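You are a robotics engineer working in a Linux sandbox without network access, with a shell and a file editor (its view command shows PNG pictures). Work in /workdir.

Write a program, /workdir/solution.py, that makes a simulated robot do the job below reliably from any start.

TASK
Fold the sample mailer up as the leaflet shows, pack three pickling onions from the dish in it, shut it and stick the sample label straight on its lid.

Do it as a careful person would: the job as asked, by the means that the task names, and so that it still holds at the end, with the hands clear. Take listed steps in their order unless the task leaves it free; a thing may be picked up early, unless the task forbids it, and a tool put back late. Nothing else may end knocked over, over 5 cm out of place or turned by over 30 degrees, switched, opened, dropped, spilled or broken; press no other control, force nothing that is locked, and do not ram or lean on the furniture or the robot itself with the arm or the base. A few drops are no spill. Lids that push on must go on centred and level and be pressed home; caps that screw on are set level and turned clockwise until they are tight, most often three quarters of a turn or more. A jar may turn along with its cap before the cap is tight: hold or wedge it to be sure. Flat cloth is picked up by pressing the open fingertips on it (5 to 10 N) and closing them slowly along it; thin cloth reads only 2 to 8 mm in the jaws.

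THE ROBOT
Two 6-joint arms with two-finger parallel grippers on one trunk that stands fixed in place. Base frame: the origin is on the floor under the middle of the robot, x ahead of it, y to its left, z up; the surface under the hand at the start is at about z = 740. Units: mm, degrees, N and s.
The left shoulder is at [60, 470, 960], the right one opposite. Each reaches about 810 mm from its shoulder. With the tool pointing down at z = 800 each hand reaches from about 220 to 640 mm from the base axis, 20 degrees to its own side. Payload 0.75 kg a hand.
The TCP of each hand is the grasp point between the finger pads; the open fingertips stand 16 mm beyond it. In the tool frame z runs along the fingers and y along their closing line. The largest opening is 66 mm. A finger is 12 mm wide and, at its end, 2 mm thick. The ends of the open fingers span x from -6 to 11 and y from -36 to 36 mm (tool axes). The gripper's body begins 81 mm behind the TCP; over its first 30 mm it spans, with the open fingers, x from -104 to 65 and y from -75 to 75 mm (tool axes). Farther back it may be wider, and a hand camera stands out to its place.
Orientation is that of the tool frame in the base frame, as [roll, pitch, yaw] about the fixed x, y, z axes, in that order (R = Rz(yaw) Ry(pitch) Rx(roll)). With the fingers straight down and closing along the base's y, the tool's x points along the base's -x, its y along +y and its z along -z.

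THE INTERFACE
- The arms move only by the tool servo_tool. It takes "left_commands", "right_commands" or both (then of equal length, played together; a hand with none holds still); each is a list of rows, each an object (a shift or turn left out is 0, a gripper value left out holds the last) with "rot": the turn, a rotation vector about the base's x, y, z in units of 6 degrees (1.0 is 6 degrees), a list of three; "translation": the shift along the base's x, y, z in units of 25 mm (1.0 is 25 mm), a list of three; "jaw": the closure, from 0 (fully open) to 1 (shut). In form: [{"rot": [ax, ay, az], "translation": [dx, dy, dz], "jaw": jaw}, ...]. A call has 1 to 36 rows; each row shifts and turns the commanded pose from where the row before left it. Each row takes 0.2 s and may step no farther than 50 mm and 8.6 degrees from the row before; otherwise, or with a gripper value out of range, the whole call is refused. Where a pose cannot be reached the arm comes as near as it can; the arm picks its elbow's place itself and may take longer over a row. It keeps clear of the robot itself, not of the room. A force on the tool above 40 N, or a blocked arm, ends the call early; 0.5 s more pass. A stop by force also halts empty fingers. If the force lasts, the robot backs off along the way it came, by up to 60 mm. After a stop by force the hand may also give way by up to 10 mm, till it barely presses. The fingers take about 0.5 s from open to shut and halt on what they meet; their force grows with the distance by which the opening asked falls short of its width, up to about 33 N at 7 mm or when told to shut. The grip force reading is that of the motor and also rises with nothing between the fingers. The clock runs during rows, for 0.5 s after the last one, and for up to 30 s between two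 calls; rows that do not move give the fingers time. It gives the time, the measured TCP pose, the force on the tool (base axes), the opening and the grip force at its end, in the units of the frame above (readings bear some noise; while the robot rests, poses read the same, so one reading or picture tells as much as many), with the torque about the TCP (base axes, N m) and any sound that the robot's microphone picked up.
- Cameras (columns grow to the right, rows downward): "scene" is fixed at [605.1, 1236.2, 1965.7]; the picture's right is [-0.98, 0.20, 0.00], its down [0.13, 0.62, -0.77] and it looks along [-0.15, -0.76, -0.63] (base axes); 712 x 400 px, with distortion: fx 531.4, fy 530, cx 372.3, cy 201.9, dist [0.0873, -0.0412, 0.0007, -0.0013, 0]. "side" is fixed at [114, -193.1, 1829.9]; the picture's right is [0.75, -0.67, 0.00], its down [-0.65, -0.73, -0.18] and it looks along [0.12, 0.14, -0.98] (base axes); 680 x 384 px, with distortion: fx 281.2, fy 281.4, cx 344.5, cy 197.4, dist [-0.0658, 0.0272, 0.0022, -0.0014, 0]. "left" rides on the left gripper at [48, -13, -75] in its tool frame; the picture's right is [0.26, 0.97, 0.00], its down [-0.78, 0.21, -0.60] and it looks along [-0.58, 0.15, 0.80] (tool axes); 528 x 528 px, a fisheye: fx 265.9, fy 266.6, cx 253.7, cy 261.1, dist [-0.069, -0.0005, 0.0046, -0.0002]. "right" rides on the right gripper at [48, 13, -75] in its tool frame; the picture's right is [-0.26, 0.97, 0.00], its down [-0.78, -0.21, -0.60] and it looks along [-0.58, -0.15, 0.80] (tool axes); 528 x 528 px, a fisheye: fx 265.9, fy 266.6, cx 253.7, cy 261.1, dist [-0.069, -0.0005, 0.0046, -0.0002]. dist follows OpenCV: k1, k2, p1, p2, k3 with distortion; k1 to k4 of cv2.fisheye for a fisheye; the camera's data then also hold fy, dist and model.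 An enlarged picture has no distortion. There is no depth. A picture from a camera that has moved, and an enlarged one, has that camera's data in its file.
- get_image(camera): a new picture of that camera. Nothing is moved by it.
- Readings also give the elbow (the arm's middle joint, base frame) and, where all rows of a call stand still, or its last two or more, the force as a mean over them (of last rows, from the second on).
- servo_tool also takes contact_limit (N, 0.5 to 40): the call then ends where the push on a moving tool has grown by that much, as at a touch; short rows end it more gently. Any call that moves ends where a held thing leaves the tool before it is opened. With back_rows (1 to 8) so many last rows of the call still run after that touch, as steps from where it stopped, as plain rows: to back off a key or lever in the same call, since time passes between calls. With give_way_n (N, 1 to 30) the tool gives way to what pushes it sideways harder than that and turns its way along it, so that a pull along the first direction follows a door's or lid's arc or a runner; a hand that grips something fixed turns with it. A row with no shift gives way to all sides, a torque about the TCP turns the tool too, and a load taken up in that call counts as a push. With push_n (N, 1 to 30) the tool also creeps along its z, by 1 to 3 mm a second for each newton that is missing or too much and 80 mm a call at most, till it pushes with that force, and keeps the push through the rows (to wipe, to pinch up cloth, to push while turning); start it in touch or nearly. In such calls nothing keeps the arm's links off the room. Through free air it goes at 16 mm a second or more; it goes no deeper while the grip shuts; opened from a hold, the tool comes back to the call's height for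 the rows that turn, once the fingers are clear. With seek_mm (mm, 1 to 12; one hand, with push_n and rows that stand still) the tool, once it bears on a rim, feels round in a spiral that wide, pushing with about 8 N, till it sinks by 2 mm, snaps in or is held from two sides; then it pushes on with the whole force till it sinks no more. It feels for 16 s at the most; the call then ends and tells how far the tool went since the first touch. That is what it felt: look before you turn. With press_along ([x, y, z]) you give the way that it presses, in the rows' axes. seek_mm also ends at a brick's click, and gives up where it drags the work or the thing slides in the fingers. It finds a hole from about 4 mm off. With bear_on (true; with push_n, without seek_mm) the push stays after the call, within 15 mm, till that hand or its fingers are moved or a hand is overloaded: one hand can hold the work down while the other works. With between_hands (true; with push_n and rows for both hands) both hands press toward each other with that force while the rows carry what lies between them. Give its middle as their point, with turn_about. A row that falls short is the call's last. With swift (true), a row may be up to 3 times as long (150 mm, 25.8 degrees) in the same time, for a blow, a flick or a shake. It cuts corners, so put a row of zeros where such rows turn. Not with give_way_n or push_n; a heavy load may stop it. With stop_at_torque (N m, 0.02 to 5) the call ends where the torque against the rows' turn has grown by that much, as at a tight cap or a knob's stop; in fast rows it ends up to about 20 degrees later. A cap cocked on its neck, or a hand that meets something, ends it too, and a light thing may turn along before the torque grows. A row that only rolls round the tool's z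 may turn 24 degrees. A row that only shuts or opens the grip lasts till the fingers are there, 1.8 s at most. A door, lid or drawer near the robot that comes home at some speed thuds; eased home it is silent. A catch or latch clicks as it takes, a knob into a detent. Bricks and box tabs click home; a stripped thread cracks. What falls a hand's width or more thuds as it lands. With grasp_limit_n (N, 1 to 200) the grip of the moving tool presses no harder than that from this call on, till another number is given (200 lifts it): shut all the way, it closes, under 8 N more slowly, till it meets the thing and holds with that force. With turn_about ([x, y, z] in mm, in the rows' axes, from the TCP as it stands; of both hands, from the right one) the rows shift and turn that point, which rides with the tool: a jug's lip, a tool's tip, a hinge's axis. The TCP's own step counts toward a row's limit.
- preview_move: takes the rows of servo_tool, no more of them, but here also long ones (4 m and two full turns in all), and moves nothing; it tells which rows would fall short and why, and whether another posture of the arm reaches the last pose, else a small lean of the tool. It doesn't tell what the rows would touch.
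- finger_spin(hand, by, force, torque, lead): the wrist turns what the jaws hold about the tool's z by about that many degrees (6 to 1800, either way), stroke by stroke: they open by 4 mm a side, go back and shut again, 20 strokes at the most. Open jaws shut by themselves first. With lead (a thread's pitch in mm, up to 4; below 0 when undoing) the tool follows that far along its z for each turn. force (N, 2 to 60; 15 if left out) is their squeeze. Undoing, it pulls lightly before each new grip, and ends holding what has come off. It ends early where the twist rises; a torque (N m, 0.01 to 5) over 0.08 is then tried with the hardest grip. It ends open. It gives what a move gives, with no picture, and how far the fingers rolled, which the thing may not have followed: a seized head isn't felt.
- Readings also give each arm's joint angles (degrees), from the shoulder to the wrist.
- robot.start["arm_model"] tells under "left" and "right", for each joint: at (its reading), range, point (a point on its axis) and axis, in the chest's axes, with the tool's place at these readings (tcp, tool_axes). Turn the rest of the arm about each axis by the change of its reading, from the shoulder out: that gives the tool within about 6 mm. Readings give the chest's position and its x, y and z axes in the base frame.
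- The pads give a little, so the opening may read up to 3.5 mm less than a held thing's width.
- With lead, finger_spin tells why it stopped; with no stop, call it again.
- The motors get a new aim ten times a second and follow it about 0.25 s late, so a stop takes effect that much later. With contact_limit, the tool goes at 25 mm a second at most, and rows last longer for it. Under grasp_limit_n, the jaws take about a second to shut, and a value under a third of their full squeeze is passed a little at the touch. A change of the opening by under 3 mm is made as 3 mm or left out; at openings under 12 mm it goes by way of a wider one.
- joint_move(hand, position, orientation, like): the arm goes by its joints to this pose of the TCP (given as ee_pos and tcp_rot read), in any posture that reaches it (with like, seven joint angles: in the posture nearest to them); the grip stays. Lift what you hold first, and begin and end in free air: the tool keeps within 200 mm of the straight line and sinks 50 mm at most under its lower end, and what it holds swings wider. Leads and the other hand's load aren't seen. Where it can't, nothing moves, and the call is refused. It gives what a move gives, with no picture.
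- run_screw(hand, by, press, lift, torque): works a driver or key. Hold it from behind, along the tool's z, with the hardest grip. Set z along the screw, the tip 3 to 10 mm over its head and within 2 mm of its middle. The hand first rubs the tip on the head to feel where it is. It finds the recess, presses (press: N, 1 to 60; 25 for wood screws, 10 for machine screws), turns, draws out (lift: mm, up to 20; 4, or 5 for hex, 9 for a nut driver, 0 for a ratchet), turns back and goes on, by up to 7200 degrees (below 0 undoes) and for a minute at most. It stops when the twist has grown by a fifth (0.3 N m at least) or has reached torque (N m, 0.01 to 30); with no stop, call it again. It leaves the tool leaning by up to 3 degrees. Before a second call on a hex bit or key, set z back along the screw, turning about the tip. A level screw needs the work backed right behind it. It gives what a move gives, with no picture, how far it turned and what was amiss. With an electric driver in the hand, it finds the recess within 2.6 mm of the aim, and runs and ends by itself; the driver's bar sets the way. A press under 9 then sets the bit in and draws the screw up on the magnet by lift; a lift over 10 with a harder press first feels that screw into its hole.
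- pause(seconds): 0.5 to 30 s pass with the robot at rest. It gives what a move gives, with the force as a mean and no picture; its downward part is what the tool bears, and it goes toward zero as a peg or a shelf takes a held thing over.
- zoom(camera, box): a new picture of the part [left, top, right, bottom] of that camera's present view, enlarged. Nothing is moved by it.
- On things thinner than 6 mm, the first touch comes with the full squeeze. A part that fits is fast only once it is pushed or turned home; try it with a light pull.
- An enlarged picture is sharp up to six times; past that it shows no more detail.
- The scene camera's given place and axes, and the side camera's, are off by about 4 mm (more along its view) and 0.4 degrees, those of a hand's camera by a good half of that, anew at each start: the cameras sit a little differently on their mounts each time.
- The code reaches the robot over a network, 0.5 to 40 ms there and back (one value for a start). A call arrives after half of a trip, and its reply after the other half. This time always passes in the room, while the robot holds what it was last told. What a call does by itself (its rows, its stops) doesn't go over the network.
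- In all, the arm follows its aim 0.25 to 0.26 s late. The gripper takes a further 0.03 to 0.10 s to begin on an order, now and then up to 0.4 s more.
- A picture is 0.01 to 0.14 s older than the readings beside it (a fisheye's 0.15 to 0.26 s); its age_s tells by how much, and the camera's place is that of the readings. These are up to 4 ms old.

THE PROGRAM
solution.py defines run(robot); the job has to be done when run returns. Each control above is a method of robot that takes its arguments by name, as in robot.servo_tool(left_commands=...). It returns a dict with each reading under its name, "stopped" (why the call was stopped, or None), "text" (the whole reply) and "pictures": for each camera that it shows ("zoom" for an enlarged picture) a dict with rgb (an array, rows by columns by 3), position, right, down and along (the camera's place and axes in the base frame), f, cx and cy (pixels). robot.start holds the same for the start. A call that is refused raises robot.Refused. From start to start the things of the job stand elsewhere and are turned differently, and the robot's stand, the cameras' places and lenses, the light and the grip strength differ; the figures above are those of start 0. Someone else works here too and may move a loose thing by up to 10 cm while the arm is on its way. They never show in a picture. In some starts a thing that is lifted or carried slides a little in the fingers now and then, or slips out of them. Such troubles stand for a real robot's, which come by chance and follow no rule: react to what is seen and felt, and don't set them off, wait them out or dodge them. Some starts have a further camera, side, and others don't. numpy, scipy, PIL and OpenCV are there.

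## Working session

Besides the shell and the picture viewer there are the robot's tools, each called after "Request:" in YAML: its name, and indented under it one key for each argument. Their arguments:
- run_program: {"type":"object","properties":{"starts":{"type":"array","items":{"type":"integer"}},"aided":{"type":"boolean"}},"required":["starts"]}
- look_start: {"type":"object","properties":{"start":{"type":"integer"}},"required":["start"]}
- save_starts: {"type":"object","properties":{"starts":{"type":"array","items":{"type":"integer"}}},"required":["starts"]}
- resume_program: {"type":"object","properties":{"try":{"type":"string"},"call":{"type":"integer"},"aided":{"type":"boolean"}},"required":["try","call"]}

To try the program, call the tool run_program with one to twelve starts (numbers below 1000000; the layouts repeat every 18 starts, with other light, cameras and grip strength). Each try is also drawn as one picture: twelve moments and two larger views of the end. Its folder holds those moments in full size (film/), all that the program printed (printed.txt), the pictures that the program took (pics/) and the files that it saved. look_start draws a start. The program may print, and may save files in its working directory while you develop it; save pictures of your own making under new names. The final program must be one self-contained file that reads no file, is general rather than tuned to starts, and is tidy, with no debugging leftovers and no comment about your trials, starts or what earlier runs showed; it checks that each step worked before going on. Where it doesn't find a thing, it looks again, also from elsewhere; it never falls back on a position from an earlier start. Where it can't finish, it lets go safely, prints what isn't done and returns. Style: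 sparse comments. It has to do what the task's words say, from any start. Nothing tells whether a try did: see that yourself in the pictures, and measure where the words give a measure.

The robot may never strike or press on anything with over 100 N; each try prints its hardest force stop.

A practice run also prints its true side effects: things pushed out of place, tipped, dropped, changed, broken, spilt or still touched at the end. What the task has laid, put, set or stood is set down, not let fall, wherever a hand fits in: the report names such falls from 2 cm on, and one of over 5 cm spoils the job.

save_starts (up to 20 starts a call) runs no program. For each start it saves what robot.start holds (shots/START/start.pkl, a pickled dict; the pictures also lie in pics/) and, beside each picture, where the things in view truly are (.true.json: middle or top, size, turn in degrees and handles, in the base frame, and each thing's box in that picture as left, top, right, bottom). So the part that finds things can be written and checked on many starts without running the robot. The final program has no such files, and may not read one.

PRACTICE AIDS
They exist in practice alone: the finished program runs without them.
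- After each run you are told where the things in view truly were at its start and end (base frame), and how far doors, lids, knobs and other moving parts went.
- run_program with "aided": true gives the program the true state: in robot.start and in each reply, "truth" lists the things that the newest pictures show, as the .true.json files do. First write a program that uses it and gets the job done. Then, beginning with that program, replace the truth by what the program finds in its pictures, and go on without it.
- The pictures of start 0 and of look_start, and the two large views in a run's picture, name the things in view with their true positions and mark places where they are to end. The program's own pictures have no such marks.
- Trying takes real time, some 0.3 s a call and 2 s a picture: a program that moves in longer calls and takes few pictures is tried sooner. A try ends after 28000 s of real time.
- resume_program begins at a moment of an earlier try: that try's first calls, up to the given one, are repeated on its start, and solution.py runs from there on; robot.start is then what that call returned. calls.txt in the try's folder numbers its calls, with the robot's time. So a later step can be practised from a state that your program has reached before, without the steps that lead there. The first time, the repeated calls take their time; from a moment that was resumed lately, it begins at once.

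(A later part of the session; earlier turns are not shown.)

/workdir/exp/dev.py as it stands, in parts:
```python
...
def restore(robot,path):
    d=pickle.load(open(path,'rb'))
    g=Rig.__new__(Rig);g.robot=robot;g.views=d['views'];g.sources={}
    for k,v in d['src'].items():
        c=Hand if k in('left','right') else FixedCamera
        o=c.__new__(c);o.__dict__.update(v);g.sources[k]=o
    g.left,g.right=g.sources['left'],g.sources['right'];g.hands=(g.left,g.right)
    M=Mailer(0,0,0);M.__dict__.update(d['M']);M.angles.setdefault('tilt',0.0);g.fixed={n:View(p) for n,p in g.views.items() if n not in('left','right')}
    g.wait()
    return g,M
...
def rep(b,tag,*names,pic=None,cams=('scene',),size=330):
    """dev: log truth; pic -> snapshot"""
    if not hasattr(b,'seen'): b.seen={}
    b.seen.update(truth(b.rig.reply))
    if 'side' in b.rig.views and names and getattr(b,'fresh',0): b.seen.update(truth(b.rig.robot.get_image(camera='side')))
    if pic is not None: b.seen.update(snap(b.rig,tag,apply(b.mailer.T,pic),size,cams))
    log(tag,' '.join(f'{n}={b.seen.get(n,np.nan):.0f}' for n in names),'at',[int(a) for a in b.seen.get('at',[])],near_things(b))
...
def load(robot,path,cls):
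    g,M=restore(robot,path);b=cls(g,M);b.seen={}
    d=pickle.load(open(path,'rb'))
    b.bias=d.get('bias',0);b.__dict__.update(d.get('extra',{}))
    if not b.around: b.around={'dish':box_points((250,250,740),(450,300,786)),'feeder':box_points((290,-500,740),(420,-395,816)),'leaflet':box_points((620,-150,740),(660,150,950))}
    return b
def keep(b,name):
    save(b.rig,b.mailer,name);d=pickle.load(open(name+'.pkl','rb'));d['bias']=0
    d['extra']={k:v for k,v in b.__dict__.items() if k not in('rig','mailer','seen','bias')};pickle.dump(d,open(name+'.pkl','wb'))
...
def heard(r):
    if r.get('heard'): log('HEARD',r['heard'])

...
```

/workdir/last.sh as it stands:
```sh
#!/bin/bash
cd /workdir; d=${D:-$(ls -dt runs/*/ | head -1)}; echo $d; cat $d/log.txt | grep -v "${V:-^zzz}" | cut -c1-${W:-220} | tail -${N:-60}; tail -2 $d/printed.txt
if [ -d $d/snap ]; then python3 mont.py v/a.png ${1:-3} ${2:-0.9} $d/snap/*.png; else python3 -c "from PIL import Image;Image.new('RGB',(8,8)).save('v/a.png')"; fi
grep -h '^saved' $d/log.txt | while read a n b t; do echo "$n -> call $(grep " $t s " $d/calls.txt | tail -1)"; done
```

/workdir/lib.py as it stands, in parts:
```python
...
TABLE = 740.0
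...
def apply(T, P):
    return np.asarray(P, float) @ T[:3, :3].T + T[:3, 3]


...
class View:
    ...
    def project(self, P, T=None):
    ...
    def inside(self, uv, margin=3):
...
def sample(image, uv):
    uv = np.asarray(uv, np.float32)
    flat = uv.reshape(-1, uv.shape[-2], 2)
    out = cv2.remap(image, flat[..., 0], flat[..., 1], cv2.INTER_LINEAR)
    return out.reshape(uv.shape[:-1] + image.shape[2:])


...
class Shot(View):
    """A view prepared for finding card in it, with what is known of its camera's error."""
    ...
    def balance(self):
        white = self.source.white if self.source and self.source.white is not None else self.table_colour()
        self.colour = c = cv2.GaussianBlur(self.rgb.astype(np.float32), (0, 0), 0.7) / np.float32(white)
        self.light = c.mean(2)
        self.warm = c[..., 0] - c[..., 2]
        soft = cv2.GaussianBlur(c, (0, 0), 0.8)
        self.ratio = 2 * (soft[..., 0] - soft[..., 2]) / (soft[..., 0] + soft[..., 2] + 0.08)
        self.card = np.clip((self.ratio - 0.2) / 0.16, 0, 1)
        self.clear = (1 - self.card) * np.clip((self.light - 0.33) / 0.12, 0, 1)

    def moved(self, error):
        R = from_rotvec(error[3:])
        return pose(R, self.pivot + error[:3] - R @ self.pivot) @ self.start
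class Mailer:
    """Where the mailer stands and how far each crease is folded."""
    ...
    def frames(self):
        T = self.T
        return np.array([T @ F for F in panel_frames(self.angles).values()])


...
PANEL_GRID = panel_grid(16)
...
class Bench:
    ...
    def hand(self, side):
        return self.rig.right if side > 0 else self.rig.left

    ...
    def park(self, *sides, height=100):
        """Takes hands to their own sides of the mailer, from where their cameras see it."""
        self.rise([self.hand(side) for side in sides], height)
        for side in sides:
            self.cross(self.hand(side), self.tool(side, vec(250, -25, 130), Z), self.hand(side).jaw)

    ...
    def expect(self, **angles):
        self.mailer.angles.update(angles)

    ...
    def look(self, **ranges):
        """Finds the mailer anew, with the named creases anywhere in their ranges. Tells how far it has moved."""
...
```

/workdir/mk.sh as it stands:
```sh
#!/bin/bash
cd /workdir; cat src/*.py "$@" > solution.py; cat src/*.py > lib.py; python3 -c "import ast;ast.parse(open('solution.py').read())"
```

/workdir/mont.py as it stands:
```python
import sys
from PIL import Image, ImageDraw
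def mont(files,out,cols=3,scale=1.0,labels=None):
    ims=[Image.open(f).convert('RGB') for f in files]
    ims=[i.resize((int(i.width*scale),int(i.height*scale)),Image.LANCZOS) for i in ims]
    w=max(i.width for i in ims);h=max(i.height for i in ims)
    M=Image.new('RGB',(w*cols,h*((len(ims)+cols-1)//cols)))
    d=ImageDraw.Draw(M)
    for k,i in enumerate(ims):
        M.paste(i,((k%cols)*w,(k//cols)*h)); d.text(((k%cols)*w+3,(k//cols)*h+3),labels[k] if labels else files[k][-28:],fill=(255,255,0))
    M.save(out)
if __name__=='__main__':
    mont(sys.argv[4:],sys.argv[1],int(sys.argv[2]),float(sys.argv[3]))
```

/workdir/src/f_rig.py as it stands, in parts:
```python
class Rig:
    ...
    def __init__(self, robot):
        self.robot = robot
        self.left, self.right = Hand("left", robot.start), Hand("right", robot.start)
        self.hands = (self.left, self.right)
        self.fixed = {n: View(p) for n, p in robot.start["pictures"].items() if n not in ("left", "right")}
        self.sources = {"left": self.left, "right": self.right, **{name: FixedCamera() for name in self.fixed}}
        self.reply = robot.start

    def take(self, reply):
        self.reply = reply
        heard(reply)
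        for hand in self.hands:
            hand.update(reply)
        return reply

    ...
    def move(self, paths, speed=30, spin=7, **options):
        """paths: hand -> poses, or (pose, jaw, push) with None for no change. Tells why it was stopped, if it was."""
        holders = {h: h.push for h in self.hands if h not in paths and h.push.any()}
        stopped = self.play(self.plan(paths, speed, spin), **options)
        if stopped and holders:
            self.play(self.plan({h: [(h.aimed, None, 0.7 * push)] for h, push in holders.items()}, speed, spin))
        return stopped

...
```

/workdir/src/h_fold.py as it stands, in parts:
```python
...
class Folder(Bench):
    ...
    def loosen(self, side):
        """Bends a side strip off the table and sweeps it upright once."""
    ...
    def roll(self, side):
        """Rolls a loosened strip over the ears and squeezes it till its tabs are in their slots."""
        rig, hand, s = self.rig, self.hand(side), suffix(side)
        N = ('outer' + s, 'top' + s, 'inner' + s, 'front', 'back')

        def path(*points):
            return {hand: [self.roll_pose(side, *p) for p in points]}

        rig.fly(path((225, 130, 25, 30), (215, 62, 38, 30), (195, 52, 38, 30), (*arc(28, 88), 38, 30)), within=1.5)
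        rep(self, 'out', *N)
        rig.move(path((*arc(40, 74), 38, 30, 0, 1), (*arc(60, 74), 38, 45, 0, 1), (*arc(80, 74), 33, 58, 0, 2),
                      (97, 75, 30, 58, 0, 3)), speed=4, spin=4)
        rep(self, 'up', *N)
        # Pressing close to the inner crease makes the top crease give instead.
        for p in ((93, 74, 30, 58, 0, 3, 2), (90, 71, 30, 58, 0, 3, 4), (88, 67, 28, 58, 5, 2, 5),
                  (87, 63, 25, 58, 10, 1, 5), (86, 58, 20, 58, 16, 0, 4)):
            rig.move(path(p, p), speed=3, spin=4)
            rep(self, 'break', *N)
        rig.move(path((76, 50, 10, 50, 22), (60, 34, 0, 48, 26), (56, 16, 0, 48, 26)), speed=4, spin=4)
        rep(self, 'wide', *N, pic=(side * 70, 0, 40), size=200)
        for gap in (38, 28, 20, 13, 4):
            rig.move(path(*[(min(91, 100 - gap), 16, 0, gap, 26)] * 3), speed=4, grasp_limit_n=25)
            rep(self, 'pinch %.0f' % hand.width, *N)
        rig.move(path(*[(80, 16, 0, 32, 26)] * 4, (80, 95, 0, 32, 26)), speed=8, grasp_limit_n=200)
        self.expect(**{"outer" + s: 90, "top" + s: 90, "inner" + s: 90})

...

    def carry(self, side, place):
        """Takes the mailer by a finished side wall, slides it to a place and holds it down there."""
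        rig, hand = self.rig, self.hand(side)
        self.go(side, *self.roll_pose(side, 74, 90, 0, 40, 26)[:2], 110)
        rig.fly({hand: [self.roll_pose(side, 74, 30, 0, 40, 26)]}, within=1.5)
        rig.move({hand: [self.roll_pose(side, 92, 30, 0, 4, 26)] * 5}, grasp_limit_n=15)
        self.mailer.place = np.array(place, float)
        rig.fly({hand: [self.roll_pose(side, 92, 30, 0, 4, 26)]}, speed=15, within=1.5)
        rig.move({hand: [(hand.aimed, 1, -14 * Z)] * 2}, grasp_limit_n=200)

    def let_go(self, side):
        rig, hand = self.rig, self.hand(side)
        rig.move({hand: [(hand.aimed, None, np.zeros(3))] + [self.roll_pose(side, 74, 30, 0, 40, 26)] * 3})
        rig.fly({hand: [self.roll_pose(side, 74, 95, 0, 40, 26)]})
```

```bash
cd /workdir; V=touch W=170 N=70 ./last.sh 3 0.7
```

```text
runs/103_start7/
look1 bring [387 -42 -90] err [ 3.5  0.5 -0. ] sup 526
    edge err [-3.7  0.2 -0.2] w 65.9 g 0.4 [384, -41, 741, -90, 0] 
    seat err [-1.8 -1.3  0.2] w 58.5 g 3.6 [384, -41, 741, -90, 0] 
    top 55 True err [-5.1 -0.4 -2.9] w 55.1 g 3.1 [384, -41, 741, -90, 0] innerL=14 topL=14
    top err [-2.2 -0.1 -3.3] w 19.6 g 0.8 [385, -41, 741, -90, 0] innerL=16 topL=55 outerL=10
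look2 loosen [388 -43 -90] err [ 3.5 -1.6 -0.3] sup 236 topL=3/23~5 innerL=26/3~6
swept outerL=72 topL=42 innerL=10 at [384, -42, 741, -90, 0] 
look3 loosen [388 -42 -90] err [ 3.9 -0.1 -0.5] sup 217 outerL=32/nan~2 topL=3/24 innerL=26/5~4
out outerL=32 topL=24 innerL=5 front=90 back=82 at [384, -42, 741, -90, 0] 
up outerL=90 topL=28 innerL=5 front=90 back=80 at [384, -42, 741, -90, 0] 
break outerL=90 topL=45 innerL=6 front=90 back=80 at [384, -42, 741, -90, 0] 
break outerL=90 topL=59 innerL=11 front=90 back=81 at [384, -42, 741, -90, 0] 
break outerL=90 topL=63 innerL=11 front=90 back=81 at [384, -42, 741, -90, 0] 
break outerL=91 topL=68 innerL=15 front=90 back=82 at [385, -42, 741, -90, 0] 
break outerL=90 topL=73 innerL=23 front=90 back=82 at [385, -42, 741, -90, 0] 
wide outerL=88 topL=89 innerL=56 front=90 back=84 at [385, -42, 741, -90, 0] hands 2
pinch 38 outerL=89 topL=90 innerL=63 front=90 back=84 at [385, -42, 741, -90, 0] hands 3
STOP stopped in row 3 (left hand): the held thing left the tool; the comman
pinch 26 outerL=89 topL=93 innerL=70 front=90 back=85 at [385, -42, 741, -90, 0] hands 8
pinch 22 outerL=89 topL=83 innerL=84 front=90 back=85 at [385, -42, 741, -90, 0] hands 10
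pinch 14 outerL=90 topL=71 innerL=104 front=90 back=85 at [385, -42, 741, -90, 0] hands 14
pinch 8 outerL=90 topL=69 innerL=111 front=90 back=85 at [385, -42, 741, -90, 0] hands 16
look4 run [387 -45 -90] err [ 3.7 -0.4 -0.5] sup 390 outerL=91/90~1 topL=90/69
saved s8 t 601.7
look5 run [404  55 -90] err [ 4.6 -0.5 -0.3] sup 253 topL=90/75 innerL=90/105 backearL=81/90
HEARD click, click
    edge err [ 3.9  1.6 -0.2] w 65.9 g 0.9 [399, 57, 742, -90, 0] innerL=100 outerL=90 topL=80
    seat err [0.2 2.3 0. ] w 53.6 g 3.2 [400, 59, 741, -89, 0] innerL=100 outerL=90 topL=80
    top 35 True err [5.9 4.2 0.8] w 35.9 g 3.1 [401, 60, 741, -89, 0] innerL=100 outerL=90 topL=80 innerR=18 topR=18
    top err [ 5.   1.7 -4.9] w 2.2 g 15.3 [401, 60, 741, -89, 0] innerL=100 outerL=90 topL=80 innerR=46 topR=24 outerR=13 wingR=8
look6 loosen [405  59 -89] err [ 4.  -0.6 -0.4] sup 231 topR=11/7~5 innerR=10/19~6 topL=90/80 innerL=90/100 backearL=82/90
    edge err [ 4.4  0.5 -0.2] w 65.9 g 0.5 [401, 60, 742, -89, 0] innerL=100 outerL=90 innerR=19 topL=80 topR=7
    seat err [-15.1  -4.3   5.5] w 24.4 g 2.3 [401, 60, 741, -89, 0] innerR=36 innerL=100 outerL=90 topL=80 topR=16
    top 13 False err [-15.   -8.5   1.1] w 9.6 g 3.7 [399, 59, 745, -90, 2] innerL=100 innerR=38 outerL=90 topL=80 topR=17 outerR=9
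look7 loosen [403  58 -90] err [ 4.5 -0.7  0.1] sup 211 topR=17/9~5 innerR=15/20~6 topL=90/80 innerL=90/100 backearL=82/90
swept outerR=74 topR=16 innerR=31 at [400, 59, 742, -89, 0] 
look8 loosen [403  58 -89] err [ 3.3 -1.5 -0.5] sup 249 outerR=32/nan~1 innerR=13/20~3 topL=90/81 innerL=90/100 backearL=83/90
out outerR=33 topR=9 innerR=20 front=90 back=88 at [400, 60, 741, -89, 0] 
up outerR=90 topR=10 innerR=20 front=90 back=88 at [400, 60, 742, -89, 0] 
break outerR=90 topR=20 innerR=27 front=90 back=88 at [400, 60, 741, -89, 0] 
break outerR=90 topR=38 innerR=30 front=90 back=88 at [400, 60, 741, -89, 0] 
break outerR=90 topR=58 innerR=30 front=90 back=88 at [400, 60, 741, -89, 0] 
break outerR=90 topR=77 innerR=30 front=90 back=88 at [400, 60, 741, -89, 0] 
break outerR=90 topR=92 innerR=30 front=90 back=88 at [400, 60, 741, -89, 0] 
wide outerR=89 topR=98 innerR=47 front=90 back=88 at [400, 60, 741, -89, 0] hands 19
pinch 38 outerR=89 topR=98 innerR=54 front=90 back=88 at [400, 60, 741, -89, 0] hands 20
pinch 27 outerR=89 topR=98 innerR=63 front=90 back=88 at [400, 60, 742, -89, 0] hands 26
pinch 22 outerR=89 topR=87 innerR=79 front=90 back=88 at [400, 60, 743, -89, 1] hands 28
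pinch 13 outerR=90 topR=71 innerR=103 front=90 back=88 at [400, 60, 742, -89, 0] hands 32
pinch 8 outerR=90 topR=71 innerR=110 front=90 back=88 at [400, 60, 742, -89, 0] hands 33
look9 run [404  58 -89] err [ 3.7 -2.3 -0.5] sup 238 outerR=54/50~2 topR=90/53 innerR=90/58 topL=90/80
saved s9 t 732.7
end outerL=90 topL=80 innerL=100 outerR=50 topR=53 innerR=58 front=90 back=88 at [400, 60, 741, -89, 0] 
s8 -> call 457 601.7 s servo_tool
s9 -> call 559 732.7 s zoom
```

```bash
cd /workdir; python3 - <<'E'
s=open('src/h_fold.py').read()
old=s[s.index("        rig.move(path((76, 50, 10, 50, 22)"):s.index("    def carry(")]
new='''        rig.move(path((76, 50, 14, 50, 22), (60, 34, 10, 48, 26), (56, 18, 10, 48, 26)), speed=4, spin=4)
        rep(self, 'wide', *N)
        rig.clicks = 0
        for u, tilt, gap in ((62, 8, 38), (72, 5, 28), (80, 2, 20), (87, 0, 13), (91, 0, 4)):
            rig.move(path(*[(u, 17, tilt, gap, 26)] * 3), speed=4, grasp_limit_n=25)
            rep(self, 'pinch %.0f' % hand.width, *N)
        for down in (6, 12, 18):
            if not rig.clicks:
                rig.move(path(*[(91, 17 - down / 3, 0, 0, 26, 0, down)] * 3), grasp_limit_n=200)
                rep(self, 'down %.0f %s' % (hand.width, hand.force), *N)
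        rig.move(path((91, 17, 0, 0, 26), *[(80, 17, 0, 32, 26)] * 4), speed=8, grasp_limit_n=200)
        rep(self, 'open', *N, pic=(side * 70, 0, 40), size=200)
        rig.move(path((80, 95, 0, 32, 26)), speed=8)
        rep(self, 'off', *N, pic=(side * 70, 0, 40), size=200)
        self.expect(**{"outer" + s: 90, "top" + s: 82, "inner" + s: 98})
        return rig.clicks > 0

'''
s=s.replace(old,new);open('src/h_fold.py','w').write(s)
s=open('src/f_rig.py').read()
s=s.replace("        self.reply = robot.start\n","        self.reply, self.clicks = robot.start, 0\n").replace("        heard(reply)\n","        heard(reply)\n        self.clicks += str(reply.get(\"heard\")).count(\"click\")\n")
open('src/f_rig.py','w').write(s)
s=open('exp/dev.py').read()
s=s.replace("g.robot=robot;g.views=d['views'];","g.robot=robot;g.clicks=0;g.views=d['views'];");open('exp/dev.py','w').write(s)
E
cat > exp/e28.py <<'E'

def run(robot):
    b=load(robot,'/workdir/runs/103_start7/s8.pkl',Folder);g=b.rig;L,R=g.hands;A=lambda n:b.mailer.angles[n]
    b.carry(-1,(405,55,-90));b.look()
    b.loosen(1);b.roll(1);b.let_go(-1);b.park(-1,1);b.look(outerR=(40,100));keep(b,'s9')
    rep(b,'end','outerL','topL','innerL','outerR','topR','innerR','front','back',pic=(0,0,30),cams=('scene','side'))
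E
./mk.sh exp/dev.py exp/e28.py; SYNC="dict(innerR=30,innerL=30)" LIM=4 python3 dry.py | grep -A5 'FAIL' | head -40
```

```text
(no output)
```

Request:
resume_program:
  try: "103_start7"
  call: 457
  aided: true

```text
start 7: the program ran to its end; ended at 717 s after 92 calls; force stops 0; side effects: none; picture: runs/104_start7/film.png
truly, at the start (base frame, mm): sample mailer middle [338.0, -23.0, 741.0], turned -60.0 degrees; pickling onion middle [272.0, 278.0, 764.0], turned -90.0 degrees; sample mailer inside top [341.0, -21.0, 743.0], turned -60.0 degrees; pickling onion middle [348.0, 272.0, 765.0], turned -90.0 degrees; pickling onion middle [424.0, 277.0, 763.0], turned -90.0 degrees; sample label middle [338.0, -425.0, 815.0], turned -69.0 degrees; sample mailer front wall middle [261.0, -67.0, 741.0], turned to 0.0 degrees (shut 90.0, open 0.0); sample mailer right outer wall middle [403.0, -136.0, 741.0], turned to -0.0 degrees (shut 90.0, open 0.0); sample mailer right front ear middle [322.0, -170.0, 741.0], turned to -0.0 degrees (shut 90.0, open 0.0); dish middle [348.0, 277.0, 749.0], turned -90.0 degrees; sample mailer right wall top middle [421.0, -167.0, 741.0], turned to 0.0 degrees (shut 90.0, open 0.0); sample mailer left back ear middle [353.0, 125.0, 741.0], turned to 0.0 degrees (shut 90.0, open 0.0); sample mailer left lid wing middle [435.0, 162.0, 741.0], turned to 0.0 degrees (shut 90.0, open 0.0); sample mailer back wall middle [415.0, 22.0, 741.0], turned to -0.0 degrees (shut 90.0, open 0.0); sample mailer right back ear middle [473.0, -83.0, 741.0], turned to 0.0 degrees (shut 90.0, open 0.0); sample mailer right inner wall middle [439.0, -198.0, 741.0], turned to 0.0 degrees (shut 90.0, open 0.0)
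truly, at the end (base frame, mm): sample mailer middle [404.0, 58.0, 741.0], turned -89.0 degrees; pickling onion middle [272.0, 278.0, 764.0], turned -90.0 degrees; sample mailer inside top [408.0, 58.0, 743.0], turned -89.0 degrees; pickling onion middle [348.0, 272.0, 765.0], turned -90.0 degrees; pickling onion middle [424.0, 277.0, 763.0], turned -90.0 degrees; sample label middle [338.0, -425.0, 815.0], turned -69.0 degrees; dish middle [348.0, 277.0, 749.0], turned -90.0 degrees; sample mailer left lid wing middle [459.0, 171.0, 862.0], turned to 0.8 degrees (shut 90.0, open 0.0); sample mailer right lid wing middle [461.0, -51.0, 862.0], turned to 8.2 degrees (shut 90.0, open 0.0); sample mailer left wall top middle [402.0, 154.0, 807.0], turned to 80.7 degrees (shut 90.0, open 0.0); sample mailer right wall top middle [406.0, -37.0, 807.0], turned to 81.1 degrees (shut 90.0, open 0.0); sample mailer left outer wall middle [402.0, 157.0, 774.0], turned to 89.6 degrees (shut 90.0, open 0.0); sample mailer left front ear middle [370.0, 153.0, 773.0], turned to 89.5 degrees (shut 90.0, open 0.0); sample mailer left inner wall middle [402.0, 150.0, 776.0], turned to 98.6 degrees (shut 90.0, open 0.0); sample mailer right outer wall middle [406.0, -40.0, 774.0], turned to 89.6 degrees (shut 90.0, open 0.0); sample mailer right front ear middle [375.0, -37.0, 773.0], turned to 89.5 degrees (shut 90.0, open 0.0)
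truly, parts that move: sample mailer front wall turns from 90 (shut) to 0 (open) degrees: 0 at the start, 0 to 90.6 on the way, 90.2 at the end; sample mailer right outer wall turns from 90 (shut) to 0 (open) degrees: -0 at the start, -0.3 to 90.5 on the way, 89.6 at the end; sample mailer right front ear turns from 90 (shut) to 0 (open) degrees: -0 at the start, -0 to 91.4 on the way, 89.5 at the end; sample mailer right wall top turns from 90 (shut) to 0 (open) degrees: 0 at the start, 0 to 98 on the way, 81.1 at the end; sample mailer left back ear turns from 90 (shut) to 0 (open) degrees: 0 at the start, 0 to 91.4 on the way, 89.5 at the end; sample mailer left lid wing turns from 90 (shut) to 0 (open) degrees: 0 at the start, 0 to 1 on the way, 0.8 at the end; sample mailer back wall turns from 90 (shut) to 0 (open) degrees: -0 at the start, -0 to 89.1 on the way, 89.1 at the end; sample mailer right back ear turns from 90 (shut) to 0 (open) degrees: 0 at the start, 0 to 90.9 on the way, 89.5 at the end
```

```bash
cd /workdir; V=touch W=150 N=22 ./last.sh 2 0.7
```

```text
runs/104_start7/
out outerR=32 topR=10 innerR=20 front=90 back=88 at [402, 57, 741, -89, 0] 
up outerR=90 topR=10 innerR=20 front=90 back=88 at [402, 58, 743, -89, 1] 
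break outerR=90 topR=16 innerR=20 front=90 back=88 at [402, 58, 741, -89, 0] 
break outerR=90 topR=19 innerR=20 front=90 back=88 at [402, 58, 741, -89, 0] 
break outerR=90 topR=21 innerR=20 front=90 back=88 at [402, 58, 741, -89, 0] 
break outerR=90 topR=26 innerR=20 front=90 back=88 at [403, 59, 741, -89, 0] 
break outerR=90 topR=31 innerR=20 front=90 back=88 at [403, 59, 741, -88, 0] 
wide outerR=89 topR=98 innerR=48 front=90 back=88 at [403, 59, 741, -88, 0] hands 36
pinch 38 outerR=89 topR=98 innerR=53 front=90 back=88 at [403, 59, 741, -88, 0] hands 34
pinch 28 outerR=89 topR=98 innerR=63 front=90 back=88 at [404, 60, 741, -88, 0] hands 34
pinch 23 outerR=89 topR=88 innerR=77 front=90 back=88 at [403, 59, 742, -88, 1] hands 31
pinch 16 outerR=89 topR=74 innerR=98 front=90 back=88 at [403, 59, 741, -88, 0] hands 32
pinch 8 outerR=90 topR=72 innerR=108 front=90 back=88 at [404, 60, 741, -88, 0] hands 33
down 8 [-10.2 -15.2  19.8] outerR=90 topR=72 innerR=108 front=90 back=88 at [404, 60, 741, -88, 0] hands 33
down 8 [-3.5 -3.7 26.1] outerR=90 topR=78 innerR=103 front=90 back=88 at [404, 60, 741, -88, 0] hands 33
HEARD click, click
down 8 [ -6.7 -11.4  35. ] outerR=90 topR=81 innerR=100 front=90 back=88 at [404, 60, 741, -88, 0] hands 33
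open outerR=90 topR=81 innerR=98 front=90 back=88 at [404, 60, 741, -88, 0] hands 39
off outerR=90 topR=81 innerR=98 front=90 back=88 at [404, 60, 741, -88, 0] 
look5 run [407  57 -89] err [ 3.2 -1.2  0.1] sup 332 outerR=92/90~1 topL=90/81 innerL=90/99
saved s9 t 715.7
end outerL=90 topL=81 innerL=99 outerR=90 topR=81 innerR=98 front=90 back=88 at [404, 58, 741, -89, 0] 
s9 -> call 545 715.7 s zoom
```

View /workdir/v/a.png

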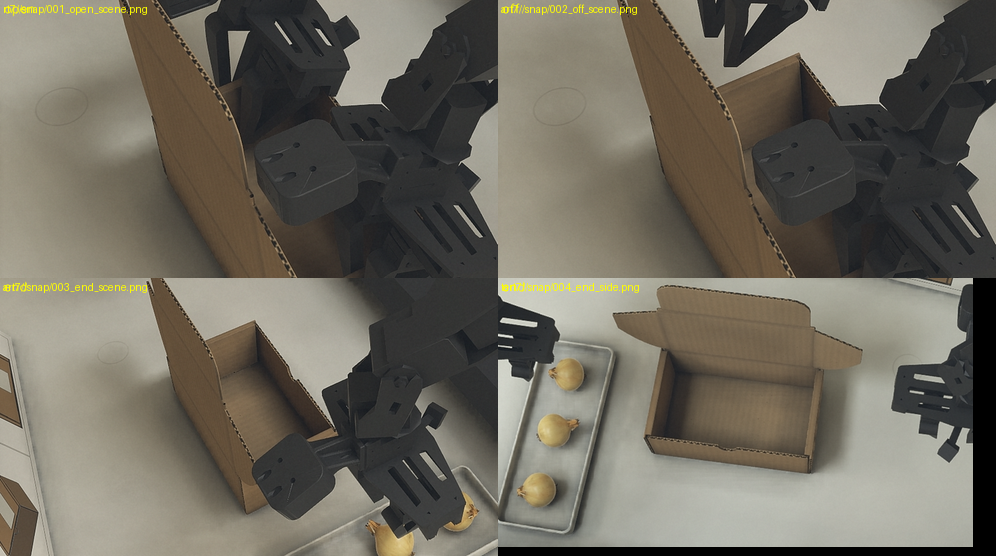

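```bash
cd /workdir
python3 - <<'E'
import json,glob
for s in (0,7,12):
    seen=set()
    for f in sorted(glob.glob(f'shots/{s}/pics/*.true.json')):
        for t in json.load(open(f))['things']:
            k=(t['name'],str(t.get('centre')))
            if 'mailer' in t['name'] or k in seen: continue
            seen.add(k);print(s,{a:b for a,b in t.items() if a!='box'})
E
ls shots/7/pics; python3 mont.py v/a.png 4 0.55 shots/{1,4,9,12,14,16,17,3}/pics/*left.png
```

```text
0 {'name': 'pickling onion', 'centre': [442.0, 295.0, 763.0], 'size': [38.0, 42.0, 38.0], 'yaw': -97.0, 'tilt': 0, 'foot_top_z': [744.0, 782.0]}
0 {'name': 'pickling onion', 'centre': [291.0, 313.0, 764.0], 'size': [40.0, 42.0, 40.0], 'yaw': -97.0, 'tilt': 0, 'foot_top_z': [744.0, 784.0]}
0 {'name': 'pickling onion', 'centre': [366.0, 299.0, 765.0], 'size': [48.0, 41.0, 41.0], 'yaw': -97.0, 'tilt': 0, 'foot_top_z': [744.0, 785.0]}
0 {'name': 'sample label', 'centre': [315.0, -438.0, 815.0], 'size': [60.0, 90.0, 0.0], 'yaw': -63.0, 'tilt': 0, 'foot_top_z': [814.0, 816.0]}
0 {'name': 'dish', 'centre': [366.0, 304.0, 749.0], 'size': [95.0, 245.0, 18.0], 'yaw': -97.0, 'tilt': 0, 'foot_top_z': [740.0, 758.0]}
7 {'name': 'pickling onion', 'centre': [272.0, 278.0, 764.0], 'size': [40.0, 42.0, 40.0], 'yaw': -90.0, 'tilt': 0, 'foot_top_z': [744.0, 784.0]}
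7 {'name': 'pickling onion', 'centre': [348.0, 272.0, 765.0], 'size': [48.0, 41.0, 41.0], 'yaw': -90.0, 'tilt': 0, 'foot_top_z': [744.0, 785.0]}
7 {'name': 'pickling onion', 'centre': [424.0, 277.0, 763.0], 'size': [38.0, 42.0, 38.0], 'yaw': -90.0, 'tilt': 0, 'foot_top_z': [744.0, 782.0]}
7 {'name': 'sample label', 'centre': [338.0, -425.0, 815.0], 'size': [60.0, 90.0, 0.0], 'yaw': -69.0, 'tilt': 0, 'foot_top_z': [814.0, 816.0]}
7 {'name': 'dish', 'centre': [348.0, 277.0, 749.0], 'size': [95.0, 245.0, 18.0], 'yaw': -90.0, 'tilt': 0, 'foot_top_z': [740.0, 758.0]}
12 {'name': 'pickling onion', 'centre': [337.0, 317.0, 765.0], 'size': [48.0, 41.0, 41.0], 'yaw': 68.0, 'tilt': 0, 'foot_top_z': [744.0, 785.0]}
12 {'name': 'pickling onion', 'centre': [406.0, 285.0, 764.0], 'size': [40.0, 42.0, 40.0], 'yaw': 68.0, 'tilt': 0, 'foot_top_z': [744.0, 784.0]}
12 {'name': 'pickling onion', 'centre': [265.0, 341.0, 763.0], 'size': [38.0, 42.0, 38.0], 'yaw': 68.0, 'tilt': 0, 'foot_top_z': [744.0, 782.0]}
12 {'name': 'sample label', 'centre': [273.0, -409.0, 815.0], 'size': [60.0, 90.0, 0.0], 'yaw': -108.0, 'tilt': 0, 'foot_top_z': [814.0, 816.0]}
000_left.json
000_left.png
000_left.true.json
000_right.json
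000_right.png
000_right.true.json
000_scene.json
000_scene.png
000_scene.true.json
000_side.json
000_side.png
000_side.true.json
```

View /workdir/v/a.png

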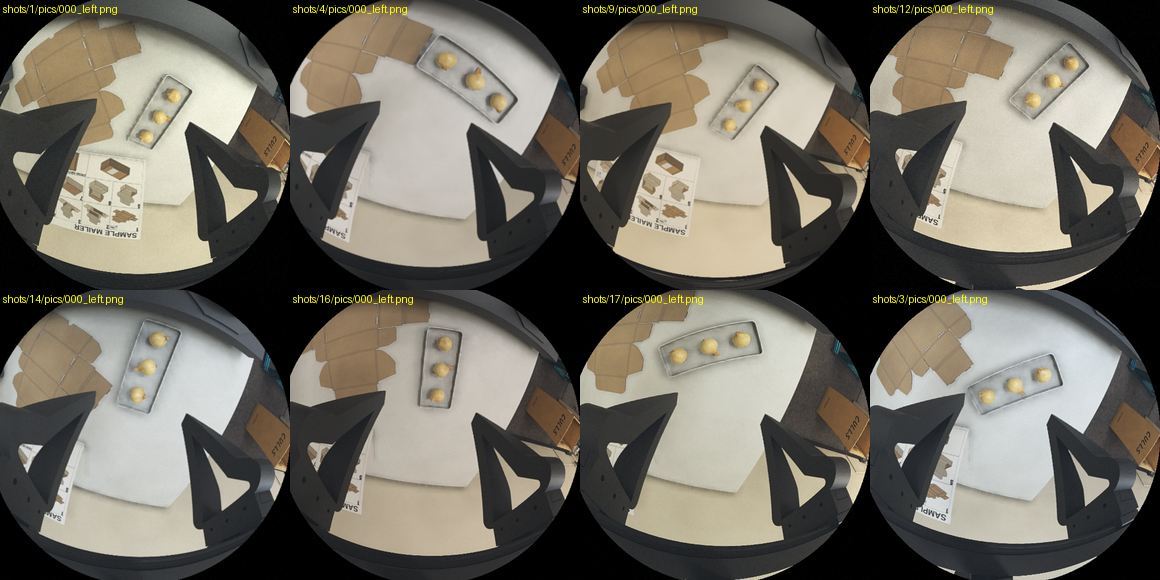

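```bash
cd /workdir; cat > exp/col.py <<'E'
import sys,json,pickle,glob;sys.path.insert(0,'/workdir')
from lib import *
np.set_printoptions(precision=2,suppress=True,linewidth=200)
for s in range(0,18,2):
    st=pickle.load(open(f'shots/{s}/start.pkl','rb'))
    T={}
    for f in glob.glob(f'shots/{s}/pics/*.true.json'):
        for t in json.load(open(f))['things']: T[(t['name'],str(t.get('centre')))]=t
    on=np.array([t['centre'] for t in T.values() if t['name']=='pickling onion'])
    m=[t for t in T.values() if t['name']=='sample mailer'][0];M=Mailer(*m['centre'][:2],m['yaw'])
    C=np.vstack([apply(F,P) for F,P in zip(M.frames(),PANEL_GRID)])
    O=(on[:,None]+np.mgrid[-12:13:4,-12:13:4,0:1].reshape(3,-1).T).reshape(-1,3)
    for c in ('left','scene'):
        sh=Shot(st['pictures'][c]);out=[]
        for P in (O,C):
            uv=sh.project(P);ok=sh.inside(uv);k=sample(sh.colour,uv[None])[0][ok];r=sample(sh.ratio,uv[None])[0][ok];k=k[r>.25]
            if len(k)<5: continue
            hue=(k[:,1]-k[:,2])/(k[:,0]-k[:,2])
            out+=['|',np.percentile(hue,(10,50,90)),np.percentile(k[:,0],(10,50,90)),np.median(r[r>.25]).round(2)]
        print(s,c,*out)
E
python3 exp/col.py
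```

```text
0 left | [0.61 0.69 0.73] [0.73 0.93 1.07] 0.46 | [0.53 0.54 0.56] [0.73 0.75 0.8 ] 0.34
0 scene | [0.64 0.68 0.73] [0.85 1.01 1.13] 0.45 | [0.5  0.53 0.57] [0.69 0.77 0.83] 0.33
2 left | [0.66 0.71 0.75] [0.92 1.05 1.17] 0.44 | [0.51 0.53 0.55] [0.74 0.79 0.82] 0.34
2 scene | [0.61 0.72 0.76] [0.88 1.12 1.24] 0.42 | [0.51 0.54 0.56] [0.69 0.81 0.86] 0.32
4 left | [0.58 0.67 0.71] [0.68 0.84 0.95] 0.48 | [0.53 0.54 0.56] [0.73 0.82 0.86] 0.33
4 scene | [0.68 0.7  0.74] [0.96 1.11 1.21] 0.38 | [0.51 0.53 0.54] [0.66 0.77 0.82] 0.32
6 left | [0.61 0.72 0.75] [0.79 0.94 1.  ] 0.45 | [0.57 0.59 0.61] [0.78 0.82 0.85] 0.36
6 scene | [0.69 0.75 0.79] [0.95 1.08 1.15] 0.39 | [0.53 0.56 0.58] [0.7  0.8  0.84] 0.34
8 left | [0.67 0.72 0.75] [0.94 1.07 1.14] 0.38 | [0.55 0.57 0.59] [0.69 0.77 0.82] 0.32
8 scene | [0.66 0.71 0.74] [0.95 1.11 1.2 ] 0.41 | [0.53 0.55 0.57] [0.68 0.8  0.86] 0.32
10 left | [0.63 0.69 0.73] [0.83 1.01 1.14] 0.44 | [0.52 0.54 0.56] [0.75 0.79 0.82] 0.34
10 scene | [0.66 0.74 0.77] [1.08 1.18 1.23] 0.39 | [0.53 0.56 0.59] [0.71 0.81 0.86] 0.32
12 left | [0.59 0.69 0.76] [0.72 0.94 1.1 ] 0.43 | [0.5  0.53 0.55] [0.66 0.74 0.78] 0.35
12 scene | [0.66 0.74 0.77] [0.96 1.14 1.25] 0.41 | [0.51 0.53 0.55] [0.74 0.82 0.86] 0.33
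14 left | [0.52 0.54 0.55] [0.73 0.81 0.85] 0.32
14 scene | [0.61 0.69 0.72] [0.93 1.14 1.28] 0.44 | [0.52 0.54 0.56] [0.74 0.79 0.84] 0.31
16 left | [0.67 0.71 0.74] [0.94 1.08 1.13] 0.4 | [0.52 0.54 0.55] [0.66 0.74 0.79] 0.34
16 scene | [0.65 0.7  0.73] [0.89 1.1  1.22] 0.43 | [0.51 0.53 0.54] [0.67 0.76 0.82] 0.32
```

```bash
cd /workdir; python3 - <<'E'
s=open('src/d_fit.py').read()
s=s.replace("""        self.card = np.clip((self.ratio - 0.2) / 0.16, 0, 1)
        self.clear = (1 - self.card) * np.clip((self.light - 0.33) / 0.12, 0, 1)
""","""        self.card = np.clip((self.ratio - 0.2) / 0.16, 0, 1)
        self.clear = (1 - self.card) * np.clip((self.light - 0.33) / 0.12, 0, 1)
        hue = (soft[..., 1] - soft[..., 2]) / np.maximum(soft[..., 0] - soft[..., 2], 0.05)
        self.onion = self.card * np.clip((hue - 0.58) / 0.06, 0, 1) * np.clip((self.light - 0.2) / 0.15, 0, 1)
""")
open('src/d_fit.py','w').write(s)
E
cat > src/d_things.py <<'E'


def level_grid(low, high, z, step):
    grid = np.mgrid[low[0]:high[0]:step, low[1]:high[1]:step].transpose(1, 2, 0)
    return np.dstack([grid, np.full(grid.shape[:2], z)])


def find_onions(shots, low=(150, -420), high=(640, 600)):
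    """The middle of each onion between two corners, with the way its neck points."""
    grid = level_grid(low, high, TABLE + 23, 2.0)
    onion, table = np.zeros((2, *grid.shape[:2]))
    for shot in shots:
        uv = shot.project(grid)
        weight = shot.inside(uv) * (1 if shot.fisheye else 0.4)
        onion += weight * sample(shot.onion, uv)
        table += weight * sample(shot.clear, uv)
    mask = onion / (onion + 2 * table + 0.1)
    disc = np.hypot(*np.mgrid[-10:11, -10:11]) <= 9.5
    score, found = cv2.filter2D(mask, -1, disc / disc.sum()), []
    while score.max() > 0.4:
        middle = grid[np.unravel_index(score.argmax(), score.shape)]
        for _ in range(4):
            near = mask * (np.linalg.norm(grid - middle, axis=2) < 23)
            middle = np.tensordot(near, grid) / near.sum()
        off = (grid - middle)[..., :2] @ (1, 1j)
        neck = np.degrees(np.angle(np.sum(mask * (np.abs(off) < 30) * off ** 2))) / 2
        found.append((middle, neck))
        score[np.abs(off) < 34] = 0
    return found
E
cat > exp/on.py <<'E'
import sys,json,pickle,glob;sys.path.insert(0,'/workdir')
from lib import *
np.set_printoptions(precision=0,suppress=True,linewidth=200)
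for s in range(18):
    st=pickle.load(open(f'shots/{s}/start.pkl','rb'))
    T={}
    for f in glob.glob(f'shots/{s}/pics/*.true.json'):
        for t in json.load(open(f))['things']: T[(t['name'],str(t.get('centre')))]=t
    on=np.array([t['centre'] for t in T.values() if t['name']=='pickling onion']);yaw=[t['yaw'] for t in T.values() if t['name']=='pickling onion'][0]
    out=[]
    for cams in (['scene'],['left']):
        f=find_onions([Shot(st['pictures'][c]) for c in cams]);out+=['|']
        for m,n in f:
            k=np.linalg.norm(on-m,axis=1).argmin();out+=[(m-on[k])[:2],int((n-yaw+90)%180-90)]
    print(s,*out)
E
./mk.sh exp/dev.py exp/e28.py; python3 exp/on.py
```

```text
0 | [-9. -7.] -9 [-10.  -8.] -12 [-8. -3.] 3 | [1. 4.] -69 [ 1. 11.] -67 [6. 7.] 32
1 | [14. -4.] 12 [12. -9.] -17 [13. -4.] -24 | [ 2. -5.] -57 [ 1. -7.] 1 [0. 0.] -49
2 | [ 3. -4.] 43 [-2. -5.] 56 [-4. -2.] -86 | [9. 1.] 71 [ 3. -1.] -87 [ 2. -2.] -57
3 | [9. 6.] -56 [6. 3.] -45 | [ 9. 12.] -51 [11. 12.] 16 [20. 18.] -50
4 | [ 4. -9.] -81 [  8. -12.] 71 [ 4. -8.] -82 | [17. 17.] 75 [18. 12.] 51 [ 9. 15.] -77
5 | [  8. -16.] 12 [  5. -15.] -1 [ 10. -10.] 10 | [-2. -0.] -68 [-1. -5.] -77 [1. 2.] -66
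6 | [ 0. -8.] -69 [-2. -6.] -3 [-1. -7.] -52 | [-18. -13.] 30 [  77. -267.] 68 [  59. -185.] -79 [-22. -10.] 44 [ 122. -305.] 76 [ 111. -338.] -44 [  69. -295.] -56 [-22. -13.] 15 [  31. -169.] -3 [ 156. -303.] 3 [ 169. -255.] 5 [ 223. -342.] 72 [ 106. -215.] -30 [  29. -243.] -40 [   6. -219.] -22 [  55. -276.] -19 [ 184. -287.] 85 [ 102. -275.] -13 [ 209. -367.] -87 [ 128. -350.] -20
7 | [ -3. -10.] -44 [-2. -9.] -38 [-3. -4.] -41 | [-3. 19.] 43 [-1. 12.] -65 [-2. 21.] -54
8 | [2. 2.] -56 [4. 6.] -40 [5. 4.] -43 | [ 3. -4.] 33 [ 5. -7.] -83 [ 5. -3.] 73
9 | [8. 5.] 43 [10.  5.] 56 [12.  8.] 35 | [  39. -173.] 66 [  20. -141.] 49 [ -12. -147.] -30 [ -46. -239.] 39 [ -81. -185.] 34 [ -66. -343.] 35 [ -52. -163.] -30 [ -40. -272.] 44 [ 5. -6.] 13 [ -65. -213.] 48 [-120. -411.] -46 [ -78. -313.] 49 [ 8. -7.] -39 [10. -6.] -28 [-104. -281.] 36 [-110. -481.] -10 [ -58. -131.] 63 [-107. -302.] 74 [ -28. -152.] -55 [ -64. -370.] 0 [ -87. -304.] 59 [-137. -431.] -35 [ -55. -218.] 18 [   8. -164.] -61 [ -92. -337.] 63 [ -93. -407.] -56 [ -87. -287.] 39 [ -22. -168.] 19 [ -47. -190.] 3 [ -85. -246.] -41 [ -44. -224.] 38 [  54. -185.] 67 [ -92. -364.] -52 [-122. -283.] 42 [-119. -324.] -18 [ -62. -252.] 9 [ -75. -274.] -51
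10 | [3. 8.] -1 [3. 7.] -8 [ 5. 11.] 6 | [1. 6.] -80 [-0. 16.] -70 [ 1. 15.] -86
11 | [ 2. -1.] -11 [5. 4.] -24 [3. 1.] -21 | [  8. -15.] -48 [  8. -16.] 88 [ 10. -11.] -55
12 | [ 2. -5.] -1 [ 4. -3.] -17 [ 2. -1.] -44 | [14.  8.] -41 [15. 10.] 3 [18. 20.] -68
13 | [ 6. -5.] 78 [ 6. -6.] 80 [ 8. -4.] 59 | [11. -3.] 34 [13. -1.] -72 [14. -4.] -52
14 | [ 1. -9.] 52 [  3. -10.] 40 [ 3. -4.] 45 | [13. 32.] -86 [13. 32.] -77 [14. 37.] -84
15 | [-2.  6.] 84 [-3.  8.] -85 [ 0. 10.] 78 | [ 8. 14.] 55 [ 9. 10.] -57 [ 9. 17.] -61
16 | [-3. -4.] 0 [ -2. -10.] -26 [-4. -5.] -34 | [ -5. -14.] -78 [ -4. -19.] 29 [ -6. -13.] -67
17 | [-3.  1.] 46 [-2.  5.] 44 [-8. -6.] 59 | [-1.  9.] -63 [-2.  6.] 31 [1. 7.] -55
```

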